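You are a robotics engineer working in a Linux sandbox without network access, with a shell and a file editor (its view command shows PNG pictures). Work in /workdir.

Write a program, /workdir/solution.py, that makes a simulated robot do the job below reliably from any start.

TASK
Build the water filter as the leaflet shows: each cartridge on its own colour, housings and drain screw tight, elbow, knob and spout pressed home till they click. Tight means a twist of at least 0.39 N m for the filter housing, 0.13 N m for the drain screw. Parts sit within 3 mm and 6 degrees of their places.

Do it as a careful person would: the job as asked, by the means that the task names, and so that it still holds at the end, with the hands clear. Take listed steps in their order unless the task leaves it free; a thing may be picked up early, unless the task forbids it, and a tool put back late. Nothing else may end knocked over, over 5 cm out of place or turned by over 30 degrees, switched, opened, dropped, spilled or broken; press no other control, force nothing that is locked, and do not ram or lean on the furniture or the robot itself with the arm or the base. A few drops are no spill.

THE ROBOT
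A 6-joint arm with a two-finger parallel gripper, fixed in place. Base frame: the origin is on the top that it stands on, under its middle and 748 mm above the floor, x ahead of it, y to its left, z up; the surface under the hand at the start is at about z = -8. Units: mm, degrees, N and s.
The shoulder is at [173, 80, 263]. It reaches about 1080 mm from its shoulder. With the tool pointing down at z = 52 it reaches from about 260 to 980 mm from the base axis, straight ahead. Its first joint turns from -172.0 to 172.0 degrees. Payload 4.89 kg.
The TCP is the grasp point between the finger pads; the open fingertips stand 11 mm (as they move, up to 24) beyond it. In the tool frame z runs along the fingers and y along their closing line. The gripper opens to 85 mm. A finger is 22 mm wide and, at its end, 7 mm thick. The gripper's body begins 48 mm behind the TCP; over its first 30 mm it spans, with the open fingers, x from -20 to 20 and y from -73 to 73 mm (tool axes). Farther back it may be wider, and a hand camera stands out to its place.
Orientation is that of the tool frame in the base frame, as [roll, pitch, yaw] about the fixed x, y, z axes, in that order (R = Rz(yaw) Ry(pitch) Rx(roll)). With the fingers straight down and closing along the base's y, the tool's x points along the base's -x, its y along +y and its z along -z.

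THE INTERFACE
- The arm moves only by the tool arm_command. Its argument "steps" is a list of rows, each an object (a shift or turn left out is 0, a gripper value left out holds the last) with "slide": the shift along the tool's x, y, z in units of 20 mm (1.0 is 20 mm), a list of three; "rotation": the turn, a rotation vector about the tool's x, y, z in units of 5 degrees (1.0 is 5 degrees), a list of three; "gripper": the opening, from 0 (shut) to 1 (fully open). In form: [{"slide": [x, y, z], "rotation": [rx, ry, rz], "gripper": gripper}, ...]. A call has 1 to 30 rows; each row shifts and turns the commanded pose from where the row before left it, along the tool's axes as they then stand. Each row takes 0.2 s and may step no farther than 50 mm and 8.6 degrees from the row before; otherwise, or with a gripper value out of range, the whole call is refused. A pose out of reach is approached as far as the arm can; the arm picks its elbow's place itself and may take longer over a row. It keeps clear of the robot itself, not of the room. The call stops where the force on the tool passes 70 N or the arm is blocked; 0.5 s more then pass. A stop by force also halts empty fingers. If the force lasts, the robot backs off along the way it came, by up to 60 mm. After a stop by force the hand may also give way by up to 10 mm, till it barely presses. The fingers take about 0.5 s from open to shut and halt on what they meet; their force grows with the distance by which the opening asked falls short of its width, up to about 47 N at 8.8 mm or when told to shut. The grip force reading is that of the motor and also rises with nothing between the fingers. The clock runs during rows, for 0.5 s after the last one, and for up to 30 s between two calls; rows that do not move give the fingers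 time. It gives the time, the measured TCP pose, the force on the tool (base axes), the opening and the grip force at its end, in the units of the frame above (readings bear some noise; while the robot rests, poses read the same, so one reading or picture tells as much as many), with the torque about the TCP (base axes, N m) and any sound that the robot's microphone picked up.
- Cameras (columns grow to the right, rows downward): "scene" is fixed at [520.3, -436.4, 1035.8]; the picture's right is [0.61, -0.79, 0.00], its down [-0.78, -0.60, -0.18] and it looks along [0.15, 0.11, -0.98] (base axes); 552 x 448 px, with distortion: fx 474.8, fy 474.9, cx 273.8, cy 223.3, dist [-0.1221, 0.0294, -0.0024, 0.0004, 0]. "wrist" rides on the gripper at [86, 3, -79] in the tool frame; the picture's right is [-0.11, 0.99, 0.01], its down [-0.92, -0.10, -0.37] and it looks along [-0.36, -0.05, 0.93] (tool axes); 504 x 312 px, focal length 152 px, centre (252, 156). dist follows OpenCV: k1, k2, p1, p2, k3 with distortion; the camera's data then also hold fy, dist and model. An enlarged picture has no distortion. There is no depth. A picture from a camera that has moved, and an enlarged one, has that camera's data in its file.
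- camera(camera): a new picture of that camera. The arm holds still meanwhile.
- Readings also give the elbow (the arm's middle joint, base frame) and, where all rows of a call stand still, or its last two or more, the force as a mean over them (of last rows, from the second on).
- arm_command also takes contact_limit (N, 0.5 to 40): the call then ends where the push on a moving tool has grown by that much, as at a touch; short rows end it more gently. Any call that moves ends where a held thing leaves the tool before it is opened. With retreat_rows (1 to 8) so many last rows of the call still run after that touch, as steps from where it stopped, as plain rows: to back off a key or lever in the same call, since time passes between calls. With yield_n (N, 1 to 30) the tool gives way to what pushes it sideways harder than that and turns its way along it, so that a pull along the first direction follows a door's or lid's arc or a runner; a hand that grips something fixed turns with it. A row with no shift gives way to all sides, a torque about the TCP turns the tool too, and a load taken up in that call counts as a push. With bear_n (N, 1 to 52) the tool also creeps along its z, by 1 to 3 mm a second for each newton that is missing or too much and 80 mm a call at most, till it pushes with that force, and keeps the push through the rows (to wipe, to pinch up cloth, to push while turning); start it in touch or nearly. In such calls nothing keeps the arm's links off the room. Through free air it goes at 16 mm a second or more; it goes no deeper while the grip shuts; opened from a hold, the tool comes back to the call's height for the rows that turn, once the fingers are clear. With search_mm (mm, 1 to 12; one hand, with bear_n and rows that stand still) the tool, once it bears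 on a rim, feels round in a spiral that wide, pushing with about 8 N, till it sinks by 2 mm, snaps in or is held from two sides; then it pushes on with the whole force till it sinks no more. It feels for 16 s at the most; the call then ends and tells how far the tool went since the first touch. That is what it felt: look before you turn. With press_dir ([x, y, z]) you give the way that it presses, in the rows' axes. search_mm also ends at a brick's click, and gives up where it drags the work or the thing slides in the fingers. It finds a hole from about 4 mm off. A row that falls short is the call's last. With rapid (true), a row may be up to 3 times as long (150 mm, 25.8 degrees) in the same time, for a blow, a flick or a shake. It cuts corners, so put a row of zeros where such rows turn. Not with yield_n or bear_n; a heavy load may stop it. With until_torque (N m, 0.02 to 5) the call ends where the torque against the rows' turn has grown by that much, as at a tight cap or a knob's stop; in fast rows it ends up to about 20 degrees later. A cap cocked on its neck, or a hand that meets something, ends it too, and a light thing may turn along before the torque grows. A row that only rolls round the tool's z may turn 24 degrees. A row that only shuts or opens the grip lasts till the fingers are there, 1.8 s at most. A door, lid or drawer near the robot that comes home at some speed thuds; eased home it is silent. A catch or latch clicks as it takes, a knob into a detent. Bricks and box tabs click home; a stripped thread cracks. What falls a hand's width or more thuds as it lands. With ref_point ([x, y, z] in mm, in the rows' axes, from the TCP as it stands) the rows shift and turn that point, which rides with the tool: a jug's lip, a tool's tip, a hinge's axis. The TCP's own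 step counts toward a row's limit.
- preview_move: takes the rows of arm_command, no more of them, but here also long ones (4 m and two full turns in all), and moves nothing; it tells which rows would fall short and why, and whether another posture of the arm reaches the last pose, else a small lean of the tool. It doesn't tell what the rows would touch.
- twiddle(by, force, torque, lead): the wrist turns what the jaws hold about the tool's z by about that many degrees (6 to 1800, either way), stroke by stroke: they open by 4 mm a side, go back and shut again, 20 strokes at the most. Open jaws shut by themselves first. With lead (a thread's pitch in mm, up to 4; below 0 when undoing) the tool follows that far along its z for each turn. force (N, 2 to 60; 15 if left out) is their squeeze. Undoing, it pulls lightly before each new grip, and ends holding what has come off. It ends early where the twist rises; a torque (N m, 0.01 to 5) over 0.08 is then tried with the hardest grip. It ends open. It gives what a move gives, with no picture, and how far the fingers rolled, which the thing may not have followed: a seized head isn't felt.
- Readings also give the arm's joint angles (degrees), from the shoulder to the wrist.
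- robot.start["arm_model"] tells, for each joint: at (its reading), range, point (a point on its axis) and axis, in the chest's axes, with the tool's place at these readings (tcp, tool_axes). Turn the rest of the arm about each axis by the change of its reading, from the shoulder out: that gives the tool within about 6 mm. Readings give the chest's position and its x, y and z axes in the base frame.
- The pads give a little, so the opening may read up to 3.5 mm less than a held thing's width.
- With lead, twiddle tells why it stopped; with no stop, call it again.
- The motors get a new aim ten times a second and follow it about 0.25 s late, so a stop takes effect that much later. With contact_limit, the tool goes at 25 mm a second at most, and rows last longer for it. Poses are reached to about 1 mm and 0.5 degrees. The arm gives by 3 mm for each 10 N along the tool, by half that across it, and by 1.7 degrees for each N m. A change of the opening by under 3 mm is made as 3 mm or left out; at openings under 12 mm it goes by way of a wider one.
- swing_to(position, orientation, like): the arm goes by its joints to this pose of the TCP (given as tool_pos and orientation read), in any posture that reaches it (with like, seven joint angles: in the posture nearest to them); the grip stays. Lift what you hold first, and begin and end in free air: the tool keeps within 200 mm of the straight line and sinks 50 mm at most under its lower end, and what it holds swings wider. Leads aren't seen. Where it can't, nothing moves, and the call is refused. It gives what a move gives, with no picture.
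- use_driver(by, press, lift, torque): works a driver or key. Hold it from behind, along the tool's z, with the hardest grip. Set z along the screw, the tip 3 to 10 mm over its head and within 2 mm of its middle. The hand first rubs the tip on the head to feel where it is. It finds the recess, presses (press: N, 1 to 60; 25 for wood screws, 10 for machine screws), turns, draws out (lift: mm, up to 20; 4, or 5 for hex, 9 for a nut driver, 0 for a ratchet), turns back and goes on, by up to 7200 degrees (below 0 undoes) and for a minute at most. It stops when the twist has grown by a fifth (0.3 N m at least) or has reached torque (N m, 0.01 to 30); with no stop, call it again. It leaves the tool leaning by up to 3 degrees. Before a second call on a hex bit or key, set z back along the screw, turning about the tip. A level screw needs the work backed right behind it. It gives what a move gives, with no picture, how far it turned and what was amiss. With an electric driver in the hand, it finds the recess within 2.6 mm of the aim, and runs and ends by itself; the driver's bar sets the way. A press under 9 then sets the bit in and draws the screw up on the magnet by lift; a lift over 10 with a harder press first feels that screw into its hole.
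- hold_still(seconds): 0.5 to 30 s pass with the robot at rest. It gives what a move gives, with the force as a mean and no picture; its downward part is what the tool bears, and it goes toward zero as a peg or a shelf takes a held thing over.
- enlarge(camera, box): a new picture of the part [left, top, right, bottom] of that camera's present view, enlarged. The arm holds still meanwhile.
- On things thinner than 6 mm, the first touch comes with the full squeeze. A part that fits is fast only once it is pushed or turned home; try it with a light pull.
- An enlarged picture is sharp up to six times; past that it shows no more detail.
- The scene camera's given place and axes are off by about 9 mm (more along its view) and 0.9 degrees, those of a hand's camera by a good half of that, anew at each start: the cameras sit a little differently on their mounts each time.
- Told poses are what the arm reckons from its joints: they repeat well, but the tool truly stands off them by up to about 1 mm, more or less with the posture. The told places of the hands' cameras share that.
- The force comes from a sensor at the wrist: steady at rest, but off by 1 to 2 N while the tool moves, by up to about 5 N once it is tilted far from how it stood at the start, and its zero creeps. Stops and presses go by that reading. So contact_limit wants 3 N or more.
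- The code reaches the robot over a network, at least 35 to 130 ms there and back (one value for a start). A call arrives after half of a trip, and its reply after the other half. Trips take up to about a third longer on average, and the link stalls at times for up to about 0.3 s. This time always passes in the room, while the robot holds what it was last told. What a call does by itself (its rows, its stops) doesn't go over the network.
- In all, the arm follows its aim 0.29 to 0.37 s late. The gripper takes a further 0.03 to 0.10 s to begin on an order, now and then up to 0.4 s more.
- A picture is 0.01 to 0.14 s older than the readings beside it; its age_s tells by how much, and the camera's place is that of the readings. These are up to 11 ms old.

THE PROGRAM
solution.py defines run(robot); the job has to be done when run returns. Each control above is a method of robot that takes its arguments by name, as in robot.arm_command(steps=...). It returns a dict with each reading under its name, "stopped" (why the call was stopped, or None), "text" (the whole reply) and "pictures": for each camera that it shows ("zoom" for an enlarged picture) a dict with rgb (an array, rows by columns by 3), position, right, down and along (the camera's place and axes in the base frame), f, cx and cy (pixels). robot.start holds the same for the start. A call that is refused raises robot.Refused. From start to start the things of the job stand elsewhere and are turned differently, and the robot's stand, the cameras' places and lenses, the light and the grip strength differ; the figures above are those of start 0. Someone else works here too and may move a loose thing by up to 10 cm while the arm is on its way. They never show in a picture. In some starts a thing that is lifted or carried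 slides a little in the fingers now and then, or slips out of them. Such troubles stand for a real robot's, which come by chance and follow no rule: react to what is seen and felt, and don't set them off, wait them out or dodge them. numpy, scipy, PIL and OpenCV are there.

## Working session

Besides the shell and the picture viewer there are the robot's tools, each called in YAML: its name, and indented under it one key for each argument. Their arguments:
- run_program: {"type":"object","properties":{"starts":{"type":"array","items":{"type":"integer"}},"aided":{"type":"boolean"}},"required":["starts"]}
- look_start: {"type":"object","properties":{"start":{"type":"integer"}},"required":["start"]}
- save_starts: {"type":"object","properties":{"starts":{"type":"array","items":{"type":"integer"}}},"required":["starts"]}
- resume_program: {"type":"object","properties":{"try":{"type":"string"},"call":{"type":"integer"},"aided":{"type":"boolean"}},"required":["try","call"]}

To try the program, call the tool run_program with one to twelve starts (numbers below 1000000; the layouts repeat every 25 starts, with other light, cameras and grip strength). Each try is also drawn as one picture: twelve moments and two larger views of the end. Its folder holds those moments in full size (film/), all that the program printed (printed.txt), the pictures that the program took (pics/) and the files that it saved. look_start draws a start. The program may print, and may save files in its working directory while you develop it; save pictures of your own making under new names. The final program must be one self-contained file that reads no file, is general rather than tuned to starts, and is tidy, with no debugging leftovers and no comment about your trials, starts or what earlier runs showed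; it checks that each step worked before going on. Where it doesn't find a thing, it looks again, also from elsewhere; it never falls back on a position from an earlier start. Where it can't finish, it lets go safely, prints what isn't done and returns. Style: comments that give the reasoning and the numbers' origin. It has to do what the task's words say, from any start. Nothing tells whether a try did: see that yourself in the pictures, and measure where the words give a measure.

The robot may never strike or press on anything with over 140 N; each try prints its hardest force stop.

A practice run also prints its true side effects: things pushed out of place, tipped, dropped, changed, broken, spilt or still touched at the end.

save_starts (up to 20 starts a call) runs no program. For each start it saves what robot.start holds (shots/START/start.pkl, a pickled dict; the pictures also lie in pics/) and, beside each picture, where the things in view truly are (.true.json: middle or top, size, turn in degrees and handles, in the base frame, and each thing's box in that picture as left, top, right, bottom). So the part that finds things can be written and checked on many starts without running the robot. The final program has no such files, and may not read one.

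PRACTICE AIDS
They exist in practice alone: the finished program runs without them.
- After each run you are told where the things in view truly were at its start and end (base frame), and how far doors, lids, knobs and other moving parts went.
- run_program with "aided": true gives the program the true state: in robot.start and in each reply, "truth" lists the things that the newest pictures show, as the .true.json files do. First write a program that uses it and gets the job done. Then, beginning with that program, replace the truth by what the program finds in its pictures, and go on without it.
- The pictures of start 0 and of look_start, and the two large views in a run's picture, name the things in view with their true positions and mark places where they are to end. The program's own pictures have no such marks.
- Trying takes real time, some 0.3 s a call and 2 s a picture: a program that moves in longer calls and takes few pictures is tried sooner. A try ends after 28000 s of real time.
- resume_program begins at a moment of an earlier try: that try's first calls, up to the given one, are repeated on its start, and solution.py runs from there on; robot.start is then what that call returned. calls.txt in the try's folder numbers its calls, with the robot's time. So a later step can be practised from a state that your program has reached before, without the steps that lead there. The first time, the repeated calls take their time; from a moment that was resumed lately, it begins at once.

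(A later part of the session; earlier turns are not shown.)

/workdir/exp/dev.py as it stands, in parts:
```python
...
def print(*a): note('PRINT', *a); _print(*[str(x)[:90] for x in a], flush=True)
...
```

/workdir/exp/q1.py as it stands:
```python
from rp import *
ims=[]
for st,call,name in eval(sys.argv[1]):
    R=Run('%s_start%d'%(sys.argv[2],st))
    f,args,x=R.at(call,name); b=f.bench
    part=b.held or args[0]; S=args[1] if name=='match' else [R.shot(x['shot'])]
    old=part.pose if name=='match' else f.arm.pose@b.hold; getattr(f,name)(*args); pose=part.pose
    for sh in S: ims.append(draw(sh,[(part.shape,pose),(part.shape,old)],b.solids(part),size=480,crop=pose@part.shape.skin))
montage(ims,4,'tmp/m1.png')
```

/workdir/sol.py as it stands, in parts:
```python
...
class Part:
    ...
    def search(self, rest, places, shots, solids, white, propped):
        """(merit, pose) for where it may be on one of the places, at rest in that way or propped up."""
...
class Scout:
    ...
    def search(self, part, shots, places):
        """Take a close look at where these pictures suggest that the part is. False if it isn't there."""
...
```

```bash
cd /workdir; sed -n '/PART 2/,$p' runs/030_start224/notes.txt | cut -c1-190 | grep -v FINAL; echo; sed -n '/PART 15/,$p' runs/030_start227/notes.txt | cut -c1-190 | grep -v FINAL
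```

```text
129 #102 PART 2 seal ring -76.0
129 #102   plan az 135 tilt 0 -> az 150 tilt 0 cost 6 11 [ 642.4 -215.3   47.4]
136 #104   match seal ring 1 0.96 [0.  0.6 0.5] 0.3 TRUE[ 0.1 -0.3  0.4] tilt 0
145 #108   gripped 6.0 6.0 [-0.5 -0.6  0.4] 55.1
145 #109   match seal ring 1 0.94 [-0.  -0.1  0.4] 0.5 TRUE[ 0.1 -0.2  0. ] tilt 0
147 #110   weight 0.7
150 #112   in hand 0.91 0.91 aside 0.4 [-0.3  0.3 -0.2] [-0.1  0.3 -0.1] TRUE[ 0.1  0.3 -0.2] tilt 0 TRUE[-0.3  0.1 -0.4] tilt 0
150 #113   base 0.71 [ 0.2 -0.   0. ] 0.04 [ 671.6 -302.4   -2.2]
150 #114   guide 0.65 [0.1 0.2 0. ]
154 #117   over [0.5 0.3 2.3] 0.3
155 #118   down [ 0.5  0.2 -1.8] [-0.1  0.   1.1] stopped in row 4: the force on the tool 
159 #121   match seal ring 1 0.63 [ 1.5 -0.8  1.2] 4.3 TRUE[-1.2  0.9  8.7] tilt 15
159 #121   sits [  1.5   0.6 -17.7] lean 4.3 yaw 0.0
159 #121   sits [  1.5   0.6 -17.7] lean 4.3 yaw 0.0
159 #121   proud 1.2
159 #121 PART 3 core tube 76.0
159 #121   plan az 135 tilt -20 -> az 135 tilt -20 cost 2 3 [ 745.  -357.4   28.5]
167 #123   match core tube 1 0.69 [-0.5  0.4  0.1] 0.0 TRUE[ 0.8 -1.   0.5] tilt 0
173 #127   gripped 14.5 14.1 [-0.6  0.2  0.6] 56.6
173 #128   match core tube 1 0.62 [ 0.5 -1.1  0.1] 0.5 TRUE[0.4 0.1 0.5] tilt 0
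175 #129   weight 1.2
179 #131   in hand 0.63 0.67 aside 0.7 [ 0.1  0.2 -1.3] [-0.  -0.5 -0. ] TRUE[-0.3  0.2 -0.1] tilt 0 TRUE[-0.  -0.4 -1.2] tilt 0
179 #132   base 0.80 [-0.3  0.2  0. ] 0.09 [ 671.3 -302.    -2.2]
179 #133   guide 0.88 [-0.1  0.   0. ]
182 #136   over [-0.7  0.4 15.4] 0.5
185 #137   down [-0.3  0.2  0. ] [-0.3  0.   1. ] stopped in row 11: the force on the tool
188 #140   match core tube 1 0.61 [-1.2  1.5  1.6] 1.7 TRUE[ 0.6 -0.7 -0.9] tilt 0
188 #140   sits [-2.2 -0.3  1.6] lean 1.7 yaw 0.0
188 #140   sits [-2.2 -0.3  1.6] lean 1.7 yaw 0.0
188 #140   proud 1.6
188 #140 PART 4 core tube 0.0
188 #140   plan az 135 tilt -20 -> az 150 tilt -20 cost 2 3 [ 693.4 -286.    28.5]
192 #142   match core tube 1 0.63 [-0.3 -0.2  0.1] 0.1 TRUE[ 0.2 -1.1  0.5] tilt 0
199 #146   gripped 14.5 14.1 [-0.8  0.1  1. ] 56.6
199 #147   match core tube 1 0.66 [-0.  -0.6  0.1] 0.5 TRUE[ 0.2 -0.5  0.4] tilt 0
201 #148   weight 1.0
204 #149     HEARD thud
204 #149     STOP stopped in row 13: the held thing left the tool; the commanded pose is now the measured one
204 #149 PRINT core tube: it has slipped out of the jaws
206 #151   slow way out
214 #156   match core tube 2 0.18 [ 1.   2.1 -2.6] 2.1 TRUE[ -33.1   82.5 -176.5] tilt 0
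223 #163   tight [ 812.3 -410.8  338.9]
226 #165   tight [ 758.8 -497.9  338.8]
229 #168   candidate core tube 0.56 [ 616.7 -450.7   15.7] 0.0020520158160858464
243 #173   match core tube 2 0.26 [-0.7  1.4  1.6] 3.8 TRUE[134.  -18.7  12.7] tilt 83
243 #173   candidate core tube 0.40 [ 665.8 -396.6   35.4] -0.00013091824589102097
252 #177   match core tube 2 0.20 [ 0.2 -0.4 -1.8] 0.3 TRUE[78.1 40.  50.4] tilt 0
252 #177   candidate core tube 0.38 [ 815.4 -439.6   22.4] -9.77082994145647e-05
261 #182   match core tube 2 0.28 [ 1.5  0.3 -3.3] 1.2 TRUE[-66.9 -28.7  11. ] tilt 83
261 #182   candidate core tube 0.38 [ 744.5 -523.1   22.3] 0.00026595164225144663
271 #186   match core tube 2 0.27 [ 1.8  0.9 -3.3] 0.7 TRUE[ 3.7 54.2 11. ] tilt 83
288 #226   candidate core tube 0.40 [700.3 -16.5   4.7] 0.0004575787889121711
327 #231   rival 0.28 0.65 [ 2.2 12.9 -0.1]
327 #231   match core tube 2 0.65 [ 3.7 12.7 -0.6] 1.6 TRUE[  40.  -353.2   79.9] tilt 0
327 #231   sits [-222.7  173.3  -79.2] lean 89.9 yaw 0.0
327 #231 PRINT core tube: no way to grip it
336 #237   match core tube 2 0.67 [ 0.  -0.3 -1.9] 0.0 TRUE[  40.  -352.8   81.8] tilt 0
336 #237   sits [-222.4  173.1  -81.1] lean 90.0 yaw 0.0
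336 #237 PRINT core tube: no way to grip it
344 #243   match core tube 2 0.64 [-0.1  0.1 -0.4] 0.1 TRUE[  40.1 -352.9   82.2] tilt 0
344 #243   sits [-222.5  173.   -81.4] lean 89.9 yaw 0.0
344 #243 PRINT core tube: no way to grip it
353 #248   match core tube 2 0.62 [ 0.1 -0.4  0.2] 0.1 TRUE[  39.9 -352.5   82. ] tilt 0
353 #248   sits [-222.1  172.9  -81.2] lean 89.9 yaw 0.0
353 #248 PRINT core tube: no way to grip it
362 #254   match core tube 2 0.49 [-0.7  0.3  3.7] 3.8 TRUE[  40.6 -352.8   78.3] tilt 0
362 #254   sits [-222.8  172.5  -77.5] lean 86.3 yaw 0.0
362 #254 PRINT core tube: no way to grip it
362 #254 PRINT Not done: core tube, core tube, orange cartridge, black cartridge, white cartridge, housing, housing, housing, drain screw, elbow, knob, spout
369 #255 END cpu 152

1161 #730 PART 15 spout 100.0
1161 #730   plan az 187 tilt -30 -> az 53 tilt -34 cost 7 14 [ 758.1 -452.9   27.9]
1166 #732   match spout 1 0.61 [0.5 0.3 0. ] 0.0 
1174 #736   gripped 10.0 10.0 [-1.   1.   1.5] 61.8
1174 #738   match spout 1 0.76 [ 1.6 -0.2 -0.8] 1.2 
1176 #740   weight 3.0
1178 #741   lift [-0.2  0.1  0.5] [-0.6  0.6 -0.3] False
1180 #742 PRINT spout: it doesn't come up
1192 #750   rival 0.35 0.60 [-1.7  0.2 -1. ]
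1192 #750   match spout 2 0.60 [ 4.7  1.1 -2. ] 4.6 
1192 #750   sits [-84.6 174.3 -30. ] lean 4.9 yaw 134.8
1192 #750   plan az 188 tilt -30 -> az 53 tilt -35 cost 13 20 [ 758.1 -452.9   27.9]
1198 #752   match spout 1 0.68 [0.3 0.1 0.1] 0.1 
1206 #756   gripped 10.0 10.0 [-0.4  0.8  2.5] 61.6
1206 #758   match spout 1 0.61 [ 0.3 -1.8  0.5] 0.9 
1209 #760   weight 3.1
1211 #761   lift [-0.4  0.3  0.1] [-0.4  0.1  0.3] False
1212 #762 PRINT spout: it doesn't come up
1224 #770   match spout 2 0.54 [-0.3  1.3  1. ] 2.0 
1224 #770   sits [-80.3 170.7 -26.9] lean 2.0 yaw 134.2
1224 #770   plan az 187 tilt -30 -> az 53 tilt -32 cost 18 25 [ 758.1 -452.9   27.9]
1235 #772   match spout 1 0.66 [-0.2  0.2 -0. ] 0.1 
1243 #776   gripped 10.0 10.0 [-0.7  0.4  1.2] 61.9
1243 #778   rival 0.59 0.64 [-3.9 -0.3 -0.1]
1243 #778   match spout 1 0.64 [ 1.4  0.4 -2.2] 4.2 
1246 #780   weight 5.4
1248 #781   lift [-0.4  0.7  0.3] [-0.6  0.3 -1.9] False
1250 #782 PRINT spout: it doesn't come up
1259 #791   rival 0.27 0.65 [ 1.2 -1.1 -1.1]
1259 #791   match spout 2 0.65 [ 9.3  1.2 -4.1] 4.4 
1259 #791   sits [-84.2 170.3 -29.9] lean 4.7 yaw 136.1
1259 #791   plan az 9 tilt 30 -> az 233 tilt 35 cost 22 29 [ 758.1 -452.9   27.9]
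1266 #793   match spout 1 0.75 [ 0.3  0.1 -0. ] 0.1 
1274 #797   gripped 10.0 10.0 [-0.6  1.3  1.4] 62.0
1274 #798   match spout 1 0.65 [-0.9  0.1 -0.2] 0.4 
1277 #800   weight 2.6
1289 #803   in hand 0.49 0.53 aside 4.2 [-1.1 -0.4  3.7] [ 0.7  1.9 -1. ]  
1289 #804   base 0.59 [-0.5 -0.1 -0. ] 0.30 [ 691.5 -344.3   -7.1]
1289 #805   guide 0.00 [0. 0. 0.]
1292 #808   over [ 0.5 -0.9 13.3] -1.2
1294 #809   down [ 0.4 -1.  10.2] [ 0.7 -1.1  1.4] stopped in row 5: the force on the tool 
1301 #816     wriggled [3. 0. 0.] [ 3.2 -0.1 -0.2] [ 0.   0.1 -1.8]
1303 #818   down [2.8 0.  1.1] [ 0.7 -0.5 -0.8] False
1306 #821   match spout 1 0.62 [ 0.4 -2.  -8.6] 1.6 
1306 #821   sits [ 1.4  1.4 -8.6] lean 1.6 yaw 1.7
1306 #821   sits [ 1.4  1.4 -8.6] lean 1.6 yaw 1.7
1306 #821   proud -6.2
1309 #824   base 0.62 [0.4 0.1 0. ] 0.14 [ 691.9 -344.2   -7.1]
1316 #828   gripped 10.0 10.0 [ 0.2 -0.5  1. ] 61.7
1316 #829   rival 0.50 0.66 [-0.6  0.5  0.1]
1316 #829   match spout 1 0.66 [-2.  -3.2 -1.3] 2.9 
1319 #831     HEARD snap
1319 #831   press 10 [ 763.2 -445.3  159.1] [0.  0.  9.5] snap
1324 #835   match spout 1 0.71 [ 0.1 -0.2 -1.3] 0.1 
1324 #835   sits [ 0.1  0.1 -1.3] lean 0.1 yaw -0.5
1324 #835   proud -1.3
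1324 #835 PRINT The water filter is built.
1328 #836 END cpu 162
```

View /workdir/runs/030_start224/film.png

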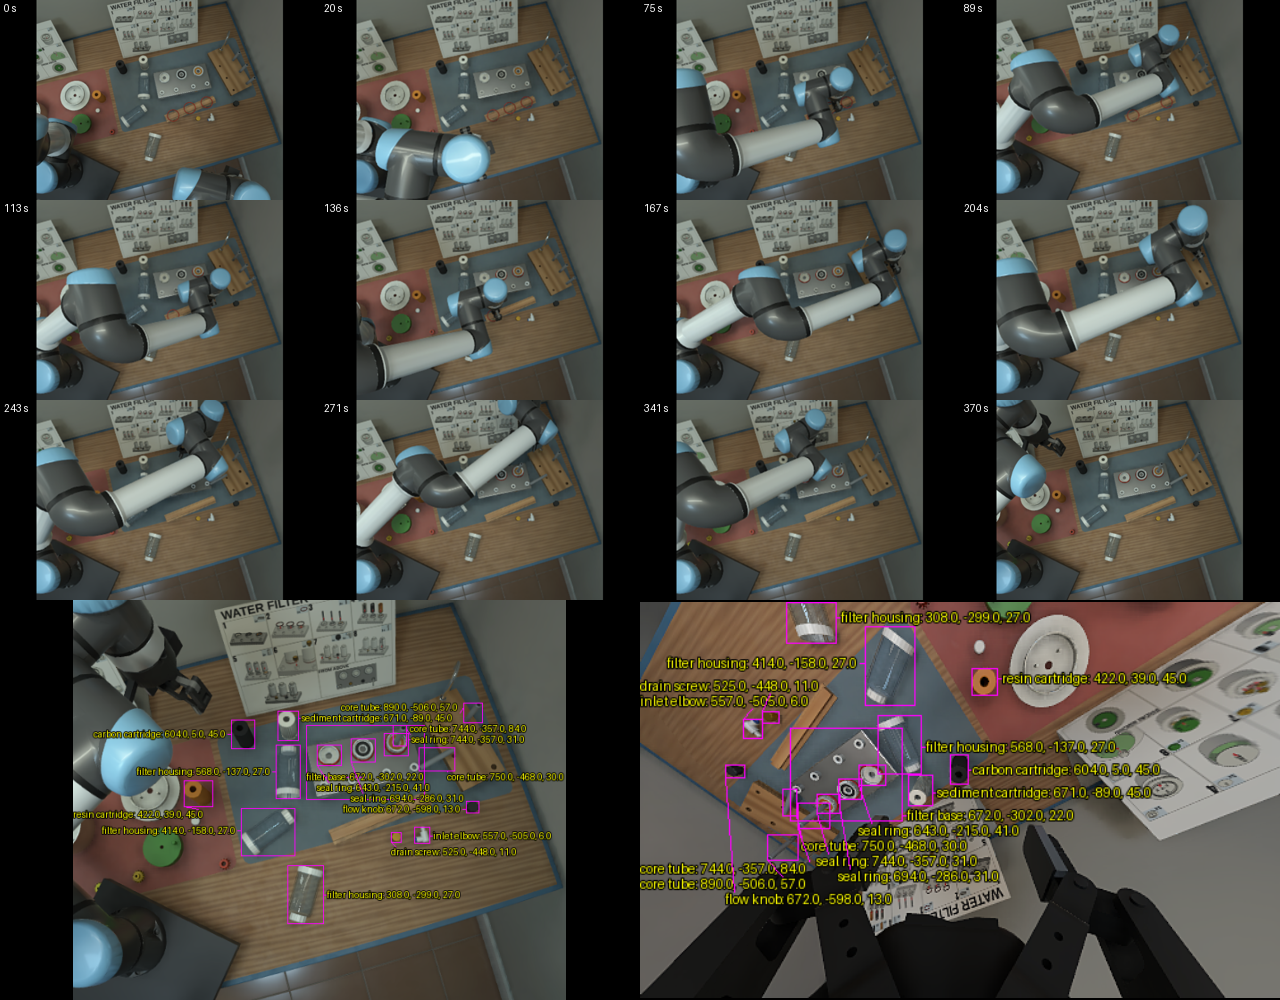

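```bash
cd /workdir && python3 - <<'EOF'
import glob,re,collections
W=collections.defaultdict(list)
for f in sorted(glob.glob('runs/030_*/notes.txt')):
    k=None
    for l in open(f):
        m=re.search(r'PART \d+ (\D+) ',l)
        if m: k=m.group(1).split()[-1]
        m=re.search(r'weight (\S+)',l)
        if m: W[k].append(float(m.group(1)))
for k,v in W.items(): print(k,v)
EOF
grep -n "^7[34][0-9]\|^77[3-9]\|^78[01]" runs/030_start227/calls.txt | cut -c1-260 | head -30; grep "base \|PART\|turned\|twist" runs/030_start226/notes.txt | sed -n '/PART 9/,/PART 13/p' | cut -c1-150
```

```text
ring [0.4, 1.6, 0.8, 0.5, 0.2, 0.6, 0.2, 0.6, 0.4, 0.0, 0.6, 0.8, 0.5, 0.7, 0.5, 1.2, 0.9, 1.2, 0.7, 0.9, 0.6, 0.4, 1.1, 1.3, 0.6, 0.7]
tube [0.8, 0.3, 0.9, 0.9, 0.8, 1.0, 0.5, 0.4, 0.7, 0.3, 1.5, 0.6, 0.9, 0.8, 0.5, 1.2, 1.0, 0.6, 0.3, 0.5, 0.9, 1.0, 1.6]
cartridge [2.3, 2.9, 1.2, 2.2, 1.7, 1.4, 1.3, 0.5, 0.7, 1.8, 1.6, 0.9, 2.3, 2.1, 1.5, 2.0, 1.1, 0.9, 0.8, 2.5, 2.5, 2.2]
housing [2.1, 2.3, 2.5, 2.2, 2.1, 0.8, 0.9, 0.8, 1.2, 1.2, 1.3, 1.7, 1.1, 1.5, 1.7, -0.2, 0.7, 0.8, 2.6, 2.2, 1.8, 2.0, 0.4, 1.4, 1.7, 2.0, 1.3, 1.6, 1.3, 1.2]
screw [1.9, 0.6, 0.6, 1.5, 1.4, 1.6, 0.9, 1.5]
elbow [1.4, 0.9, 1.1, -9.4, 0.7, 0.2, 0.7, 0.7, 0.4, 0.8, 0.8, 0.2, 0.5, 0.4, 0.4, 1.5, 1.4]
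knob [1.5, 0.3, 0.3, 0.3, 1.0, 1.2, 0.5, 1.0]
spout [1.4, 1.2, 0.6, 1.5, 1.2, 1.6, 3.0, 3.1, 5.4, 2.6]
730:730 1160.9 s enlarge
731:731 1165.9 s arm_command
732:732 1166.0 s enlarge
733:733 1167.9 s arm_command
734:734 1171.0 s arm_command
735:735 1172.2 s arm_command
736:736 1173.5 s arm_command
737:737 1173.6 s enlarge
738:738 1173.6 s enlarge
739:739 1174.8 s arm_command
740:740 1176.2 s arm_command
741:741 1178.3 s arm_command
742:742 1179.8 s arm_command
743:743 1180.9 s arm_command
744:744 1182.2 s arm_command
745:745 1184.9 s arm_command
746:746 1186.6 s arm_command
747:747 1186.7 s enlarge
748:748 1186.7 s enlarge
749:749 1191.9 s arm_command
773:773 1237.2 s arm_command
774:774 1240.3 s arm_command
775:775 1241.6 s arm_command
776:776 1243.1 s arm_command
777:777 1243.1 s enlarge
778:778 1243.2 s enlarge
779:779 1244.5 s arm_command
780:780 1245.9 s arm_command
781:781 1248.0 s arm_command
351 #395 PART 9 housing 76.0
376 #444   base 0.60 [-0.4 -0.1  0. ] 0.19 [ 726.5 -233.6   -0.2]
405 #460   base 0.62 [ 1.1 -0.3 -0. ] 0.26 [ 727.1 -234.3   -0.2]
417 #465   turned 330 [ 1.3 -1.3  6.9] [ 0.8 -1.3 -0.4] -0.03 39.2 21.7 False
428 #467   turned 660 [ 1.5 -0.8  4.1] [ 0.2 -0.6 -3.4] 0.06 39.2 9.6 False
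449 #472   turned 990 [ 1.4 -0.8  1.3] [-0.4  0.  -0.2] 0.02 39.2 21.2 False
456 #475   turned 998 [ 1.6 -0.5  1.5] [0.5 0.3 0. ] -0.13 39.2 9.3 stopped in row 4: the torque grew by the
460 #478     twist -163.8 0.19 [-1.7  1.2  7.1]
461 #479     twist -162.1 0.38 [-1.9 -0.1  7.6]
462 #480     twist -160.2 0.6 [-0.9 -0.2  7.2]
466 #502 PART 10 housing 0.0
491 #516   base 0.64 [3.4 4.4 0. ] 3.33 [ 730.5 -229.9   -0.2]
514 #531   base 0.59 [0.4 0.  0. ] 0.36 [ 730.4 -229.7   -0.2]
526 #536   turned 330 [ 0.9 -0.3  6.4] [ 0.5 -0.2 -0.2] -0.02 40.0 12.0 False
537 #538   turned 660 [1.  0.  4.8] [ 1.  -0.1 -0.3] -0.03 40.0 15.5 False
559 #543   turned 982 [0.5 0.2 2.5] [-0.4 -0.8  0.3] -0.13 40.0 21.8 stopped in row 6: the torque grew by the
567 #546     twist -164.7 0.81 [0.1 0.2 8.6]
570 #561 PART 11 housing -76.0
603 #586   base 0.53 [0.  0.6 0. ] 0.60 [ 730.4 -229.1   -0.2]
627 #599   base 0.55 [ 1.1 -0.2 -0. ] 0.04 [ 731.8 -229.6   -0.2]
639 #604   turned 330 [ 1.5 -0.8  7.1] [ 3.  -3.5 -0.1] 0.07 40.5 14.4 False
649 #606   turned 660 [ 2.  -0.3  4.4] [0.5 0.  0. ] -0.05 40.5 14.8 False
670 #611   turned 990 [2.2 0.1 1.5] [1. 3. 0.] 0.06 40.5 15.5 False
678 #614   turned 998 [ 1.8 -0.5  1.8] [ 0.4 -0.4 -0.4] 0.09 40.5 16.2 stopped in row 4: the torque grew by the
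682 #617     twist -163.8 0.17 [ 0.  -1.8  8.9]
683 #618     twist -161.6 0.42 [-3.4  0.6 10.8]
684 #619     twist -159.6 0.56 [ 2.5  0.5 10.2]
685 #620     twist -157.6 -0.28 [-5.9 -0.2  9.3]
685 #621     twist -156.1 0.45 [1.7 1.5 4.9]
686 #622     twist -153.8 0.62 [0.  0.2 4.8]
690 #625 PART 12 drain screw -38.0
716 #637   base 0.65 [-14.3  -6.    0. ] 9.26 [ 717.5 -235.7   -0.2]
720 #641   base 0.64 [ 0.1 -0.   0. ] 0.08 [ 717.7 -235.6   -0.2]
731 #651   base 0.59 [-0.6 -0.5 -0. ] 0.03 [ 717.3 -236.    -0.2]
767 #671   turned 401 [-0.6  0.2  6.2] [ 0.2 -0.3 -0.1] 0.02 24.3 14.4 False
796 #685   turned 752 [-0.7  0.5  3.8] [0.2 0.3 2.8] 0.01 23.5 20.8 False
824 #699   turned 1102 [-0.7  0.2  0.7] [ 0.2  0.3 -0.4] -0.01 24.3 12.0 False
855 #713   turned 1452 [-0.8  0.6 -0.6] [ 0.8 -0.6 -3.4] -0.01 24.3 15.6 False
886 #727   turned 1803 [-0.5  0.4 -0.7] [ 0.7 -0.5 -3.4] -0.03 24.0 12.8 False
921 #743   turned 2204 [-0.7  0.5 -0.1] [ 0.4  0.3 -0.3] 0.0 24.3 12.3 False
924 #745   turned 2217 [-0.6  0.4 -0. ] [ 0.6  0.1 -0.1] -0.12 24.0 11.7 stopped in row 3: the torque grew by the
928 #748     twist -88.5 0.09 [ 0.2 -0.6 -0.5]
929 #749     twist -86.4 0.09 [ 0.  -0.4 -0.4]
930 #750     twist -84.5 0.09 [ 0.  -0.3 -0.2]
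931 #751     twist -82.4 0.09 [ 0.3 -0.4 -0.7]
932 #752     twist -80.5 0.1 [ 0.3 -0.1 -0.6]
933 #753     twist -79.5 0.57 [ 0.2  0.7 -0.3]
936 #756 PART 13 elbow -100.0
```

```bash
cd /workdir && grep -B22 -A22 "nowhere" runs/030_start219/notes.txt | cut -c1-170; echo ======; grep -B14 -A26 "no way" runs/030_start222/notes.txt | cut -c1-170
```

```text
728 #1029   gripped 53.9 54.0 [ 0.2 -0.2  0.4] 41.9
728 #1030   match housing 1 0.48 [-1.4  2.4  0.2] 0.8 TRUE[-36.7  61.4   0.2] tilt 90
730 #1031   weight 1.7
738 #1035   in hand 0.17 0.73 aside 43.1 [20.1 -0.  14. ] [ 0.  18.1 -0.5] TRUE[ -9.  -12.4  68.9] tilt 1 TRUE[ 2.8  8.2 62.7] tilt 1
738 #1036   base 0.55 [-1.3  0.7  0. ] 0.13 [ 615.4 -219.9   -8.1]
738 #1037   guide 0.00 [0. 0. 0.]
741 #1040   in hand 0.32 0.81 aside 2.0 [ 1.9 -0.  -1.2] [-0.2  0.5 -1. ] TRUE[-7.6 -9.3 62.3] tilt 19 TRUE[-7.1 -8.5 60.3] tilt 19
741 #1041   base 0.50 [ 0.5 -0.3  0. ] 0.17 [ 615.9 -220.2   -8.1]
741 #1042   guide 0.00 [0. 0. 0.]
745 #1045   over [ 0.2  0.5 91.1] -1.3
750 #1047   down [ 0.2 -0.7 30.7] [ 0.5  0.9 -0.8] stopped in row 13: the force on the tool
752 #1049   searched [ 0.2 -0.7 30.7] [0.7 0.5 0.2]
755 #1052     wriggled [0.5 1.4 0. ] [1.  1.1 1.9] [ 0.5 -0.2  6.7]
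760 #1054   weight -0.2
760 #1055   hidden white cartridge
760 #1056   base 0.41 [0. 0. 0.] 0.08 [ 616.  -220.2   -8.1]
767 #1060   match white cartridge 2 0.11 [-1.7 -0.9  2.1] 1.4 TRUE[ 1.7  0.7 -2.2] tilt 0
776 #1067   candidate white cartridge 0.23 [595.1  -8.   46.7] -0.6708128868251092
799 #1071   rival 0.02 0.15 [ -1.8 -19.8 -15. ]
799 #1071   match white cartridge 2 0.15 [  2.8 -17.2  -6.8] 11.2 TRUE[ -30.9 -125.7   36.1] tilt 0
814 #1111   candidate white cartridge 0.22 [ 439.1 -309.3   11.1] 0.00022070297035538036
850 #1115   match white cartridge 2 0.05 [1.9 1.9 0.2] 6.2 TRUE[126.  156.3  64.7] tilt 0
850 #1115 PRINT housing: it is nowhere to be seen
858 #1119   in hand 0.82 0.91 aside 1.2 [-0.4  0.1 -0.1] [ 0.2 -0.2  0.9] TRUE[-2.7 10.3 60.3] tilt 18 TRUE[-3.  10.6 60.5] tilt 18
870 #1126   rival 0.12 0.19 [ 0.8 -2.1 -0.6]
870 #1126   match housing 2 0.19 [ 0.9 10.2 -1.1] 10.7 TRUE[-36.5  69.9 -30.5] tilt 90
878 #1133   candidate housing 0.54 [ 396.4 -339.9   19.3] 0.003724128025284593
886 #1137   match housing 2 0.59 [ 0.3 -0.1 -0.3] 0.3 TRUE[ 0.3  1.  -0. ] tilt 90
886 #1137   sits [ -20.1 -253.9  -73.5] lean 90.1 yaw 0.0
886 #1137   plan az 150 tilt 0 -> az 150 tilt -0 cost 1 2 [ 566.9 -150.8   32.6]
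892 #1139   match white cartridge 1 0.73 [-0.6  0.3  0.2] 0.1 TRUE[ 0.6 -0.5 -0.2] tilt 0
899 #1143   gripped 39.1 38.4 [ 0.2 -0.1  0.1] 41.8
899 #1144   match white cartridge 1 0.77 [-0.  -0.2  0.2] 0.6 TRUE[ 0.7 -0.4 -0.4] tilt 0
900 #1145   weight 0.7
902 #1147   in hand 0.81 0.78 aside 2.4 [-2.1  0.2  0.6] [-0.1 -1.1  0. ] TRUE[ 1.5 -0.9 -1. ] tilt 1 TRUE[-0.4  0.  -0.4] tilt 1
902 #1149   base 0.69 [ 0.3 -0.4 -0. ] 0.22 [ 616.3 -220.6   -8.1]
902 #1150   guide 0.56 [-0.5  0.3  0. ]
905 #1153   over [-1. -0. 93.] -0.1
913 #1156   down [-0.2 -0.6  0.3] [ 0.1 -0.2  1.2] stopped in row 8: the force on the tool 
916 #1159   match white cartridge 1 0.80 [-0.9  0.2  2. ] 0.3 TRUE[ 1.9 -0.5 -2.1] tilt 0
916 #1159   sits [-0.8 -0.4  2. ] lean 0.3 yaw 0.0
916 #1159   sits [-0.8 -0.4  2. ] lean 0.3 yaw 0.0
916 #1159   proud 2.0
923 #1164   match housing 2 0.56 [-0.3  0.1  0.5] 0.1 TRUE[ 0.6  0.9 -0.5] tilt 90
923 #1164   sits [ -19.4 -254.2  -73. ] lean 90.1 yaw 0.0
======
196 #113   match seal ring 1 0.97 [-0.1  0.4  0.3] 0.2 TRUE[ 0.3  0.2 -0.6] tilt 0
205 #117   gripped 6.1 6.0 [0.1 0.4 0.3] 52.0
205 #118   match seal ring 1 0.93 [-0.4  0.6  0.1] 0.5 TRUE[ 0.7 -0.3 -0.7] tilt 1
207 #119   weight 0.8
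211 #121   in hand 0.92 0.94 aside 0.9 [-0.8 -0.2 -0.1] [ 0.3  0.1 -0.2] TRUE[ 1.6 -0.1 -0.6] tilt 0 TRUE[ 0.8  0.3 -0.7] tilt 0
211 #122   base 0.75 [ 0.1 -0.3  0. ] 0.03 [ 733.9 -202.6   -3.6]
211 #123   guide 0.63 [-0.3  0.2  0. ]
214 #126   over [ 0.2 -0.7  1.5] -0.2
216 #127   down [ 0.4 -0.1 -1.1] [-0.3  0.5  0.5] stopped in row 3: the force on the tool 
219 #130   match seal ring 1 0.50 [ 0.3 -1.8 -0. ] 0.4 TRUE[-2.8 -4.5 12.4] tilt 27
219 #132   base 0.77 [ 0.2 -0.8  0. ] 0.23 [ 733.9 -203.2   -3.6]
224 #136   rival 0.54 0.81 [-2.7 -5.1 -1.7]
224 #136   match seal ring 2 0.81 [-3.  -6.  -3.2] 8.8 TRUE[ 0.7  0.7 15.6] tilt 27
224 #136   sits [  1.2  -6.7 -22.1] lean 8.8 yaw 0.0
224 #136 PRINT seal ring: no way to grip it
247 #138   match seal ring 1 0.48 [-0.3  0.8 -2.2] 0.6 TRUE[-2.1 -6.1 14.6] tilt 27
247 #138   sits [ -0.8   0.4 -21.2] lean 0.6 yaw 0.0
247 #138   sits [ -0.8   0.4 -21.2] lean 0.6 yaw 0.0
247 #138   proud -2.2
266 #179   candidate knob 0.43 [ 860.4 -295.8   10.4] 0.00018226108978300836
306 #183   match knob 2 0.57 [ 0.6 -0.4 -0.9] 0.4 TRUE[0.  0.1 0.5] tilt 90
306 #183 PART 3 core tube 76.0
306 #183   plan az 135 tilt -10 -> az 150 tilt -10 cost 1 3 [ 819.9 -235.4   27.1]
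316 #185   match core tube 1 0.75 [-0.9  0.7  0.1] 0.0 TRUE[ 1.  -1.2 -0.1] tilt 0
323 #189   gripped 14.0 14.1 [ 0.1  0.3 -0.1] 53.7
323 #190   match core tube 1 0.59 [ 0.5 -0.5  0.1] 0.4 TRUE[ 0.4 -0.8 -0.2] tilt 0
324 #191   weight 0.3
328 #193   in hand 0.61 0.65 aside 1.0 [ 1.   0.1 -2.5] [ 0.  -1.3 -0. ] TRUE[ 0.5 -0.6  0.9] tilt 1 TRUE[ 1.7 -1.4 -1.3] tilt 1
328 #194   base 0.87 [-0.   0.1  0. ] 0.02 [ 733.9 -203.1   -3.6]
328 #195   guide 0.82 [-0.1  0.1  0. ]
332 #198   over [ 0.3 -0.3 15.1] 0.2
334 #199   down [-0.3 -0.1  9. ] [ 0.1  0.1 -0.7] stopped in row 6: the force on the tool 
337 #201   searched [-0.3 -0.1  9. ] [-0.1 -0.1  0.4]
340 #204   match core tube 1 0.70 [-1.1  0.4  2.2] 0.9 TRUE[ 1.3 -0.6 -2.1] tilt 0
340 #204   sits [-1.4 -0.5  2.2] lean 0.9 yaw 0.0
340 #204   sits [-1.4 -0.5  2.2] lean 0.9 yaw 0.0
340 #204   proud 2.2
340 #204 PART 4 core tube 0.0
340 #204   plan az 150 tilt -10 -> az 150 tilt -10 cost 1 3 [ 750.6 -181.3   27.1]
344 #206   match core tube 1 0.66 [0.1 0.4 0.1] 0.0 TRUE[ 0.3 -0.5 -0.1] tilt 0
351 #210   gripped 14.0 14.1 [ 0.  -0.2 -0.4] 53.8
```

```bash
cd /workdir && export OMP_NUM_THREADS=1 OPENBLAS_NUM_THREADS=1; cut -c1-200 runs/027_start218/printed.txt | head -20; cut -c1-200 runs/028_start218/printed.txt | head; grep -n "housing" runs/030_start219/notes.txt | head -8 | cut -c1-170; sed -n '/PART 11/,/#1031/p' runs/030_start219/notes.txt | cut -c1-170; grep "FINAL seal" runs/030_start222/notes.txt; rm -f tmp/m1.png; python3 exp/q1.py "[(219,1025,'match'),(219,1030,'match'),(219,1033,'sight_hold'),(219,1060,'match'),(222,130,'match'),(222,136,'match'),(224,121,'match')]" 030 | cut -c1-150
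```

```text
[ 829.3 -278.1  129.6] [-1.  -0.6  0.8] [ 0.02 -0.09  0.01]
[ 830.1 -277.5  149.2] [-0.5  0.4 -3.6] [ 0.22 -0.25 -0.02]
rest [ 830.1 -277.7  149.2] [-0.6  0.3 -3.4] [ 0.15 -0.17 -0.05]
rest [ 829.7 -278.1  163.9] [ 0.1  0.1 -3.6] [ 0.25 -0.13 -0.01]
rest [ 830.  -278.1  179. ] [-0.5 -0.1 -3.8] [ 0.26 -0.24 -0.01]
rest [ 829.9 -277.8  193.9] [ 0.1  0.  -3.7] [ 0.26 -0.15  0.  ]
[ 829.3 -278.1  129.6] [-1.  -0.6  0.8] [ 0.02 -0.09  0.01]
[ 818.1 -277.3  128.8] [0.  0.3 0.2] [ 0.01  0.04 -0.01]
[ 817.1 -277.3  148.8] [ 0.1 -0.1 -0.6] [0.05 0.04 0.01]
rest [ 817.1 -277.3  148.9] [-0.1  0.  -1. ] [0.03 0.   0.  ]
rest [ 817.6 -277.6  164.2] [ 0.2 -0.1 -0.4] [0.02 0.08 0.03]
11:36 #62   candidate housing 0.61 [478.6 -58.7  19.3] -0.0015345977727314367
12:36 #62   candidate housing 0.53 [ 215.9 -155.    19.1] 0.0006420068335923068
13:36 #62   candidate housing 0.52 [ 360.3 -149.2   19.4] -0.0016694551556342505
161:350 #303 PART 9 housing 76.0
163:357 #306   match housing 1 0.60 [ 0.  -0.3 -0. ] 0.4 TRUE[ 0.4 -0.1 -0.3] tilt 90
165:366 #311   match housing 1 0.59 [ 0.1  0.  -0.4] 0.3 TRUE[ 0.3 -0.1  0.1] tilt 90
173:392 #327   match housing 1 0.60 [-0.6 -2.4  3.9] 1.7 TRUE[ 1.   2.7 -2.5] tilt 0
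186:474 #354   match housing 1 0.56 [ 0.5 -0.6  1.4] 0.4 TRUE[-0.8  0.4 -1.6] tilt 0
639 #500 PART 11 housing -76.0
639 #947   plan az 211 tilt 40 -> az 120 tilt 40 cost 42 78 [ 461.7 -470.2   19.4]
680 #952   match housing 1 0.50 [-0.6 -0.2  0.2] 1.0 TRUE[-0.3  0.2 -0.3] tilt 90
688 #956   gripped 54.2 54.0 [0.6 2.  4.3] 42.1
688 #957   hidden housing
689 #958   weight 1.5
695 #961   in hand 0.10 0.54 aside 7.0 [-5.   0.  -3.6] [-0.1  1.7  0.4] TRUE[ 3.7 -4.7 -1.3] tilt 91 TRUE[ 0.6  0.6 -0.9] tilt 91
708 #970   match housing 2 0.57 [ 1.6 -1.1 -1.1] 0.7 TRUE[-0.   0.9  0.4] tilt 90
708 #970   sits [  57.5 -294.8  -74. ] lean 90.4 yaw 0.0
708 #1021   plan az 121 tilt -40 -> az 240 tilt 50 cost 10 14 [ 567.8 -151.1   33.8]
719 #1025   match housing 1 0.58 [ 0.1 -0.9  0. ] 0.4 TRUE[-0.2  1.7  0.4] tilt 90
728 #1029   gripped 53.9 54.0 [ 0.2 -0.2  0.4] 41.9
728 #1030   match housing 1 0.48 [-1.4  2.4  0.2] 0.8 TRUE[-36.7  61.4   0.2] tilt 90
730 #1031   weight 1.7
1398 #839 FINAL seal ring [-75.8  23.4  27.9] turn 45 tilt 0
1398 #839 FINAL seal ring [-0.  23.4 27.9] turn 148 tilt 0
1398 #839 FINAL seal ring [75.8 23.5 27.9] turn -167 tilt 0
1398 #839 FINAL seal rest [ -37.7 -118.7    4.5] turn 2 tilt 0
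1398 #839 FINAL seal ring [-0.  23.4 27.9] turn 148 tilt 0
1398 #839 FINAL seal ring [75.8 23.5 27.9] turn -167 tilt 0
1398 #839 FINAL seal rest [ -37.7 -118.7    4.5] turn 2 tilt 0
  match housing 1 0.58 [ 0.1 -0.9  0. ] 0.4 
  match housing 1 0.48 [-1.4  2.4  0.2] 0.8 
  in hand 0.17 0.73 aside 43.1 [20.1 -0.  14. ] [ 0.  18.1 -0.5]  
  match white cartridge 2 0.11 [-1.7 -0.9  2.1] 1.4 Traceback (most recent call last):
  File "/workdir/exp/q1.py", line 8, in <module>
    for sh in S: ims.append(draw(sh,[(part.shape,pose),(part.shape,old)],b.solids(part),size=480,crop=pose@part.shape.skin))
                            ~~~~^^^^^^^^^^^^^^^^^^^^^^^^^^^^^^^^^^^^^^^^^^^^^^^^^^^^^^^^^^^^^^^^^^^^^^^^^^^^^^^^^^^^^^^^^^^
  File "/workdir/exp/rp.py", line 34, in draw
    k=size/max(im.shape); im=cv2.resize(im,None,fx=k,fy=k,interpolation=cv2.INTER_CUBIC)
                             ~~~~~~~~~~^^^^^^^^^^^^^^^^^^^^^^^^^^^^^^^^^^^^^^^^^^^^^^^^^
cv2.error: OpenCV(4.12.0) /io/opencv/modules/imgproc/src/resize.cpp:4208: error: (-215:Assertion failed) !ssize.empty() in function 'resize'
```

View /workdir/tmp/m1.png

```text
The path /workdir/tmp/m1.png does not exist. Please provide a valid path.
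```

```bash
cd /workdir && export OMP_NUM_THREADS=1 OPENBLAS_NUM_THREADS=1; ls runs/030_start219/pics | wc -l; ls runs/030_start219/pics | tail -3; cat exp/data.py | head -30; sed -n '/#1164/,/PART 12/p' runs/030_start219/notes.txt | cut -c1-170
```

```text
572
993_zoom.png
998_zoom.json
998_zoom.png
import json,glob,pickle,os,numpy as np,cv2
from sol import *
def files(d): return sorted(glob.glob(d+'/pics/*_zoom.png'),key=lambda f:int(f.split('/')[-1].split('_')[0]))
def pic(f):
    p=json.load(open(f[:-4]+'.json')); p['rgb']=cv2.imread(f)[...,::-1].copy(); return p
def truth(d):
    a,b=json.load(open(d+'/truth.json')); U=[]
    for t in list(b)+a:
        if not any(u['name']==t['name'] and np.linalg.norm(np.subtract(u['centre'],t['centre']))<30 for u in U): U.append(t)
    return U
def folder(st): return os.path.dirname(sorted(glob.glob(f'/workdir/runs/*_start{st}/log.pkl'))[-1])
def survey(st,n=9):
    d=folder(st); L=pickle.load(open(d+'/log.pkl','rb')); F=iter(files(d)); lens=Pose(*L['lens']); p,R,s,c=L['cal']; out=[]
    for rows,cols,tp,tR,w in L['log'][:n]:
        out.append(Shot(mosaic([[pic(next(F)) for i in range(cols)] for j in range(rows)]),carried(Pose(tp,tR),hand_spheres(w,lens)),c))
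    return out,Pose(p,R),s,truth(d)
def panoramas(d,n=5):
    "the first n panoramas of a run without log.pkl, calibrated; -> shots, base, scale"
    import types
    st=int(d.split('start')[-1]); f=Fitter(types.SimpleNamespace(start=pickle.load(open('/workdir/shots/%d/start.pkl'%(st%25),'rb')))); lens=f.camera.lens
    F=iter(files(d)); out=[]
    for k in range(n):
        m=mosaic([[pic(next(F)) for i in range(3)] for j in range(3)])
        out.append(Shot(m,carried(camera_pose(m)@lens.inverse(),hand_spheres(85.,lens)+(0,0,0,2)),np.zeros(7)))
    c='/workdir/tmp/cal_%s.pkl'%os.path.basename(d)
    if not os.path.exists(c):
        b,s,_=find_base(out[:1]); b,s,cor=calibrate(b,s,out,np.zeros(7),(18,6,2)); pickle.dump((b.p,b.R,s,cor),open(c,'wb'))
    p,R,s,cor=pickle.load(open(c,'rb'))
    for x in out: x.correct(cor)
    return out,Pose(p,R),s
923 #1164   match housing 2 0.56 [-0.3  0.1  0.5] 0.1 TRUE[ 0.6  0.9 -0.5] tilt 90
923 #1164   sits [ -19.4 -254.2  -73. ] lean 90.1 yaw 0.0
923 #1188   plan az 115 tilt -30 -> az 240 tilt 60 cost 12 16 [ 567.1 -150.7   33.8]
931 #1193   match housing 1 0.54 [-0.6  1.4  0.2] 0.3 TRUE[ 1.1 -0.5 -0.8] tilt 90
940 #1197   gripped 54.9 54.0 [0.2 0.2 0.2] 41.1
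940 #1198   match housing 1 0.47 [ 0.  -0.9  0.6] 1.0 TRUE[ 0.1 -0.6 -1.4] tilt 90
942 #1199   weight 0.8
950 #1201   tight [ 560.8 -154.3  222.7]
951 #1203   in hand 0.51 0.49 aside 1.8 [ 0.9  0.6 -0. ] [-0.1  0.5 -0.7] TRUE[-1.7 -1.7 -1.2] tilt 1 TRUE[-1.  -1.6 -2. ] tilt 1
951 #1204   base 0.61 [0.4 0.4 0. ] 0.00 [ 616.2 -219.9   -8.1]
951 #1205   guide 0.73 [0.4 0.5 0. ]
954 #1208   over [-0.1  0.2 90.9] -1.1
961 #1211   down [ 0.2 -0.6  2.7] [1.8 0.6 0.1] stopped in row 7: the force on the tool 
964 #1213   searched [ 0.2 -0.6  2.7] [ 1.6  0.3 -0.1]
968 #1216   rival 0.49 0.65 [-1.5 -2.  -0.1]
968 #1216   match housing 1 0.65 [-0.4 -0.9  1.8] 0.4 TRUE[-0.4 -0.3 -0.3] tilt 0
968 #1216   sits [ 0.3 -1.   1.8] lean 0.4 yaw 0.0
968 #1216   sits [ 0.3 -1.   1.8] lean 0.4 yaw 0.0
968 #1216   proud 10.1
968 #1216   stroke 330
973 #1218   base 0.61 [-0.5 -0.5 -0. ] 0.42 [ 616.1 -219.9   -8.1]
984 #1223   turned 330 [-1.1 -0.8  5.7] [ 0.6 -0.2  0.3] 0.03 36.0 20.2 False
995 #1225   turned 660 [-1.  -0.9  3.6] [-0.3 -0.9  0.5] 0.04 36.0 19.5 False
1017 #1230   turned 989 [-1.1 -0.9  0.6] [ 0.3 -1.2  0.7] 0.03 36.0 20.6 False
1038 #1235   turned 1296 [-1.3 -1.  -1.5] [ 0.4 -0.9  0.4] -0.46 36.0 20.4 stopped in row 4: the torque grew by the
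1045 #1238     twist -165.3 0.85 [0.3 1.  5.8]
1047 #1239   slow way out
1050 #1241   match housing 1 0.58 [ 0.3 -0.5 -0.7] 0.5 TRUE[-0.2  0.1  0.5] tilt 0
1050 #1241   sits [ 0.6 -0.3 -0.7] lean 0.5 yaw 0.0
1050 #1241   proud -0.7
1050 #1241 PART 12 drain screw -38.0
```

```bash
cd /workdir && export OMP_NUM_THREADS=1 OPENBLAS_NUM_THREADS=1; sed -i "s/part=b.held or args\[0\]/part=args[0] if args else b.held/" exp/q1.py; rm -f tmp/m1.png; python3 exp/q1.py "[(219,1025,'match'),(219,1030,'match'),(219,1033,'sight_hold'),(219,1060,'match'),(222,130,'match'),(222,136,'match'),(224,121,'match')]" 030 | cut -c1-150
```

```text
  match housing 1 0.58 [ 0.1 -0.9  0. ] 0.4 
  match housing 1 0.48 [-1.4  2.4  0.2] 0.8 
  in hand 0.17 0.73 aside 43.1 [20.1 -0.  14. ] [ 0.  18.1 -0.5]  
  match white cartridge 2 0.11 [-1.7 -0.9  2.1] 1.4 
  match seal ring 1 0.50 [ 0.3 -1.8 -0. ] 0.4 
  rival 0.54 0.81 [-2.7 -5.1 -1.7]
  match seal ring 2 0.81 [-3.  -6.  -3.2] 8.8 
  match seal ring 1 0.63 [ 1.5 -0.8  1.2] 4.3 
```

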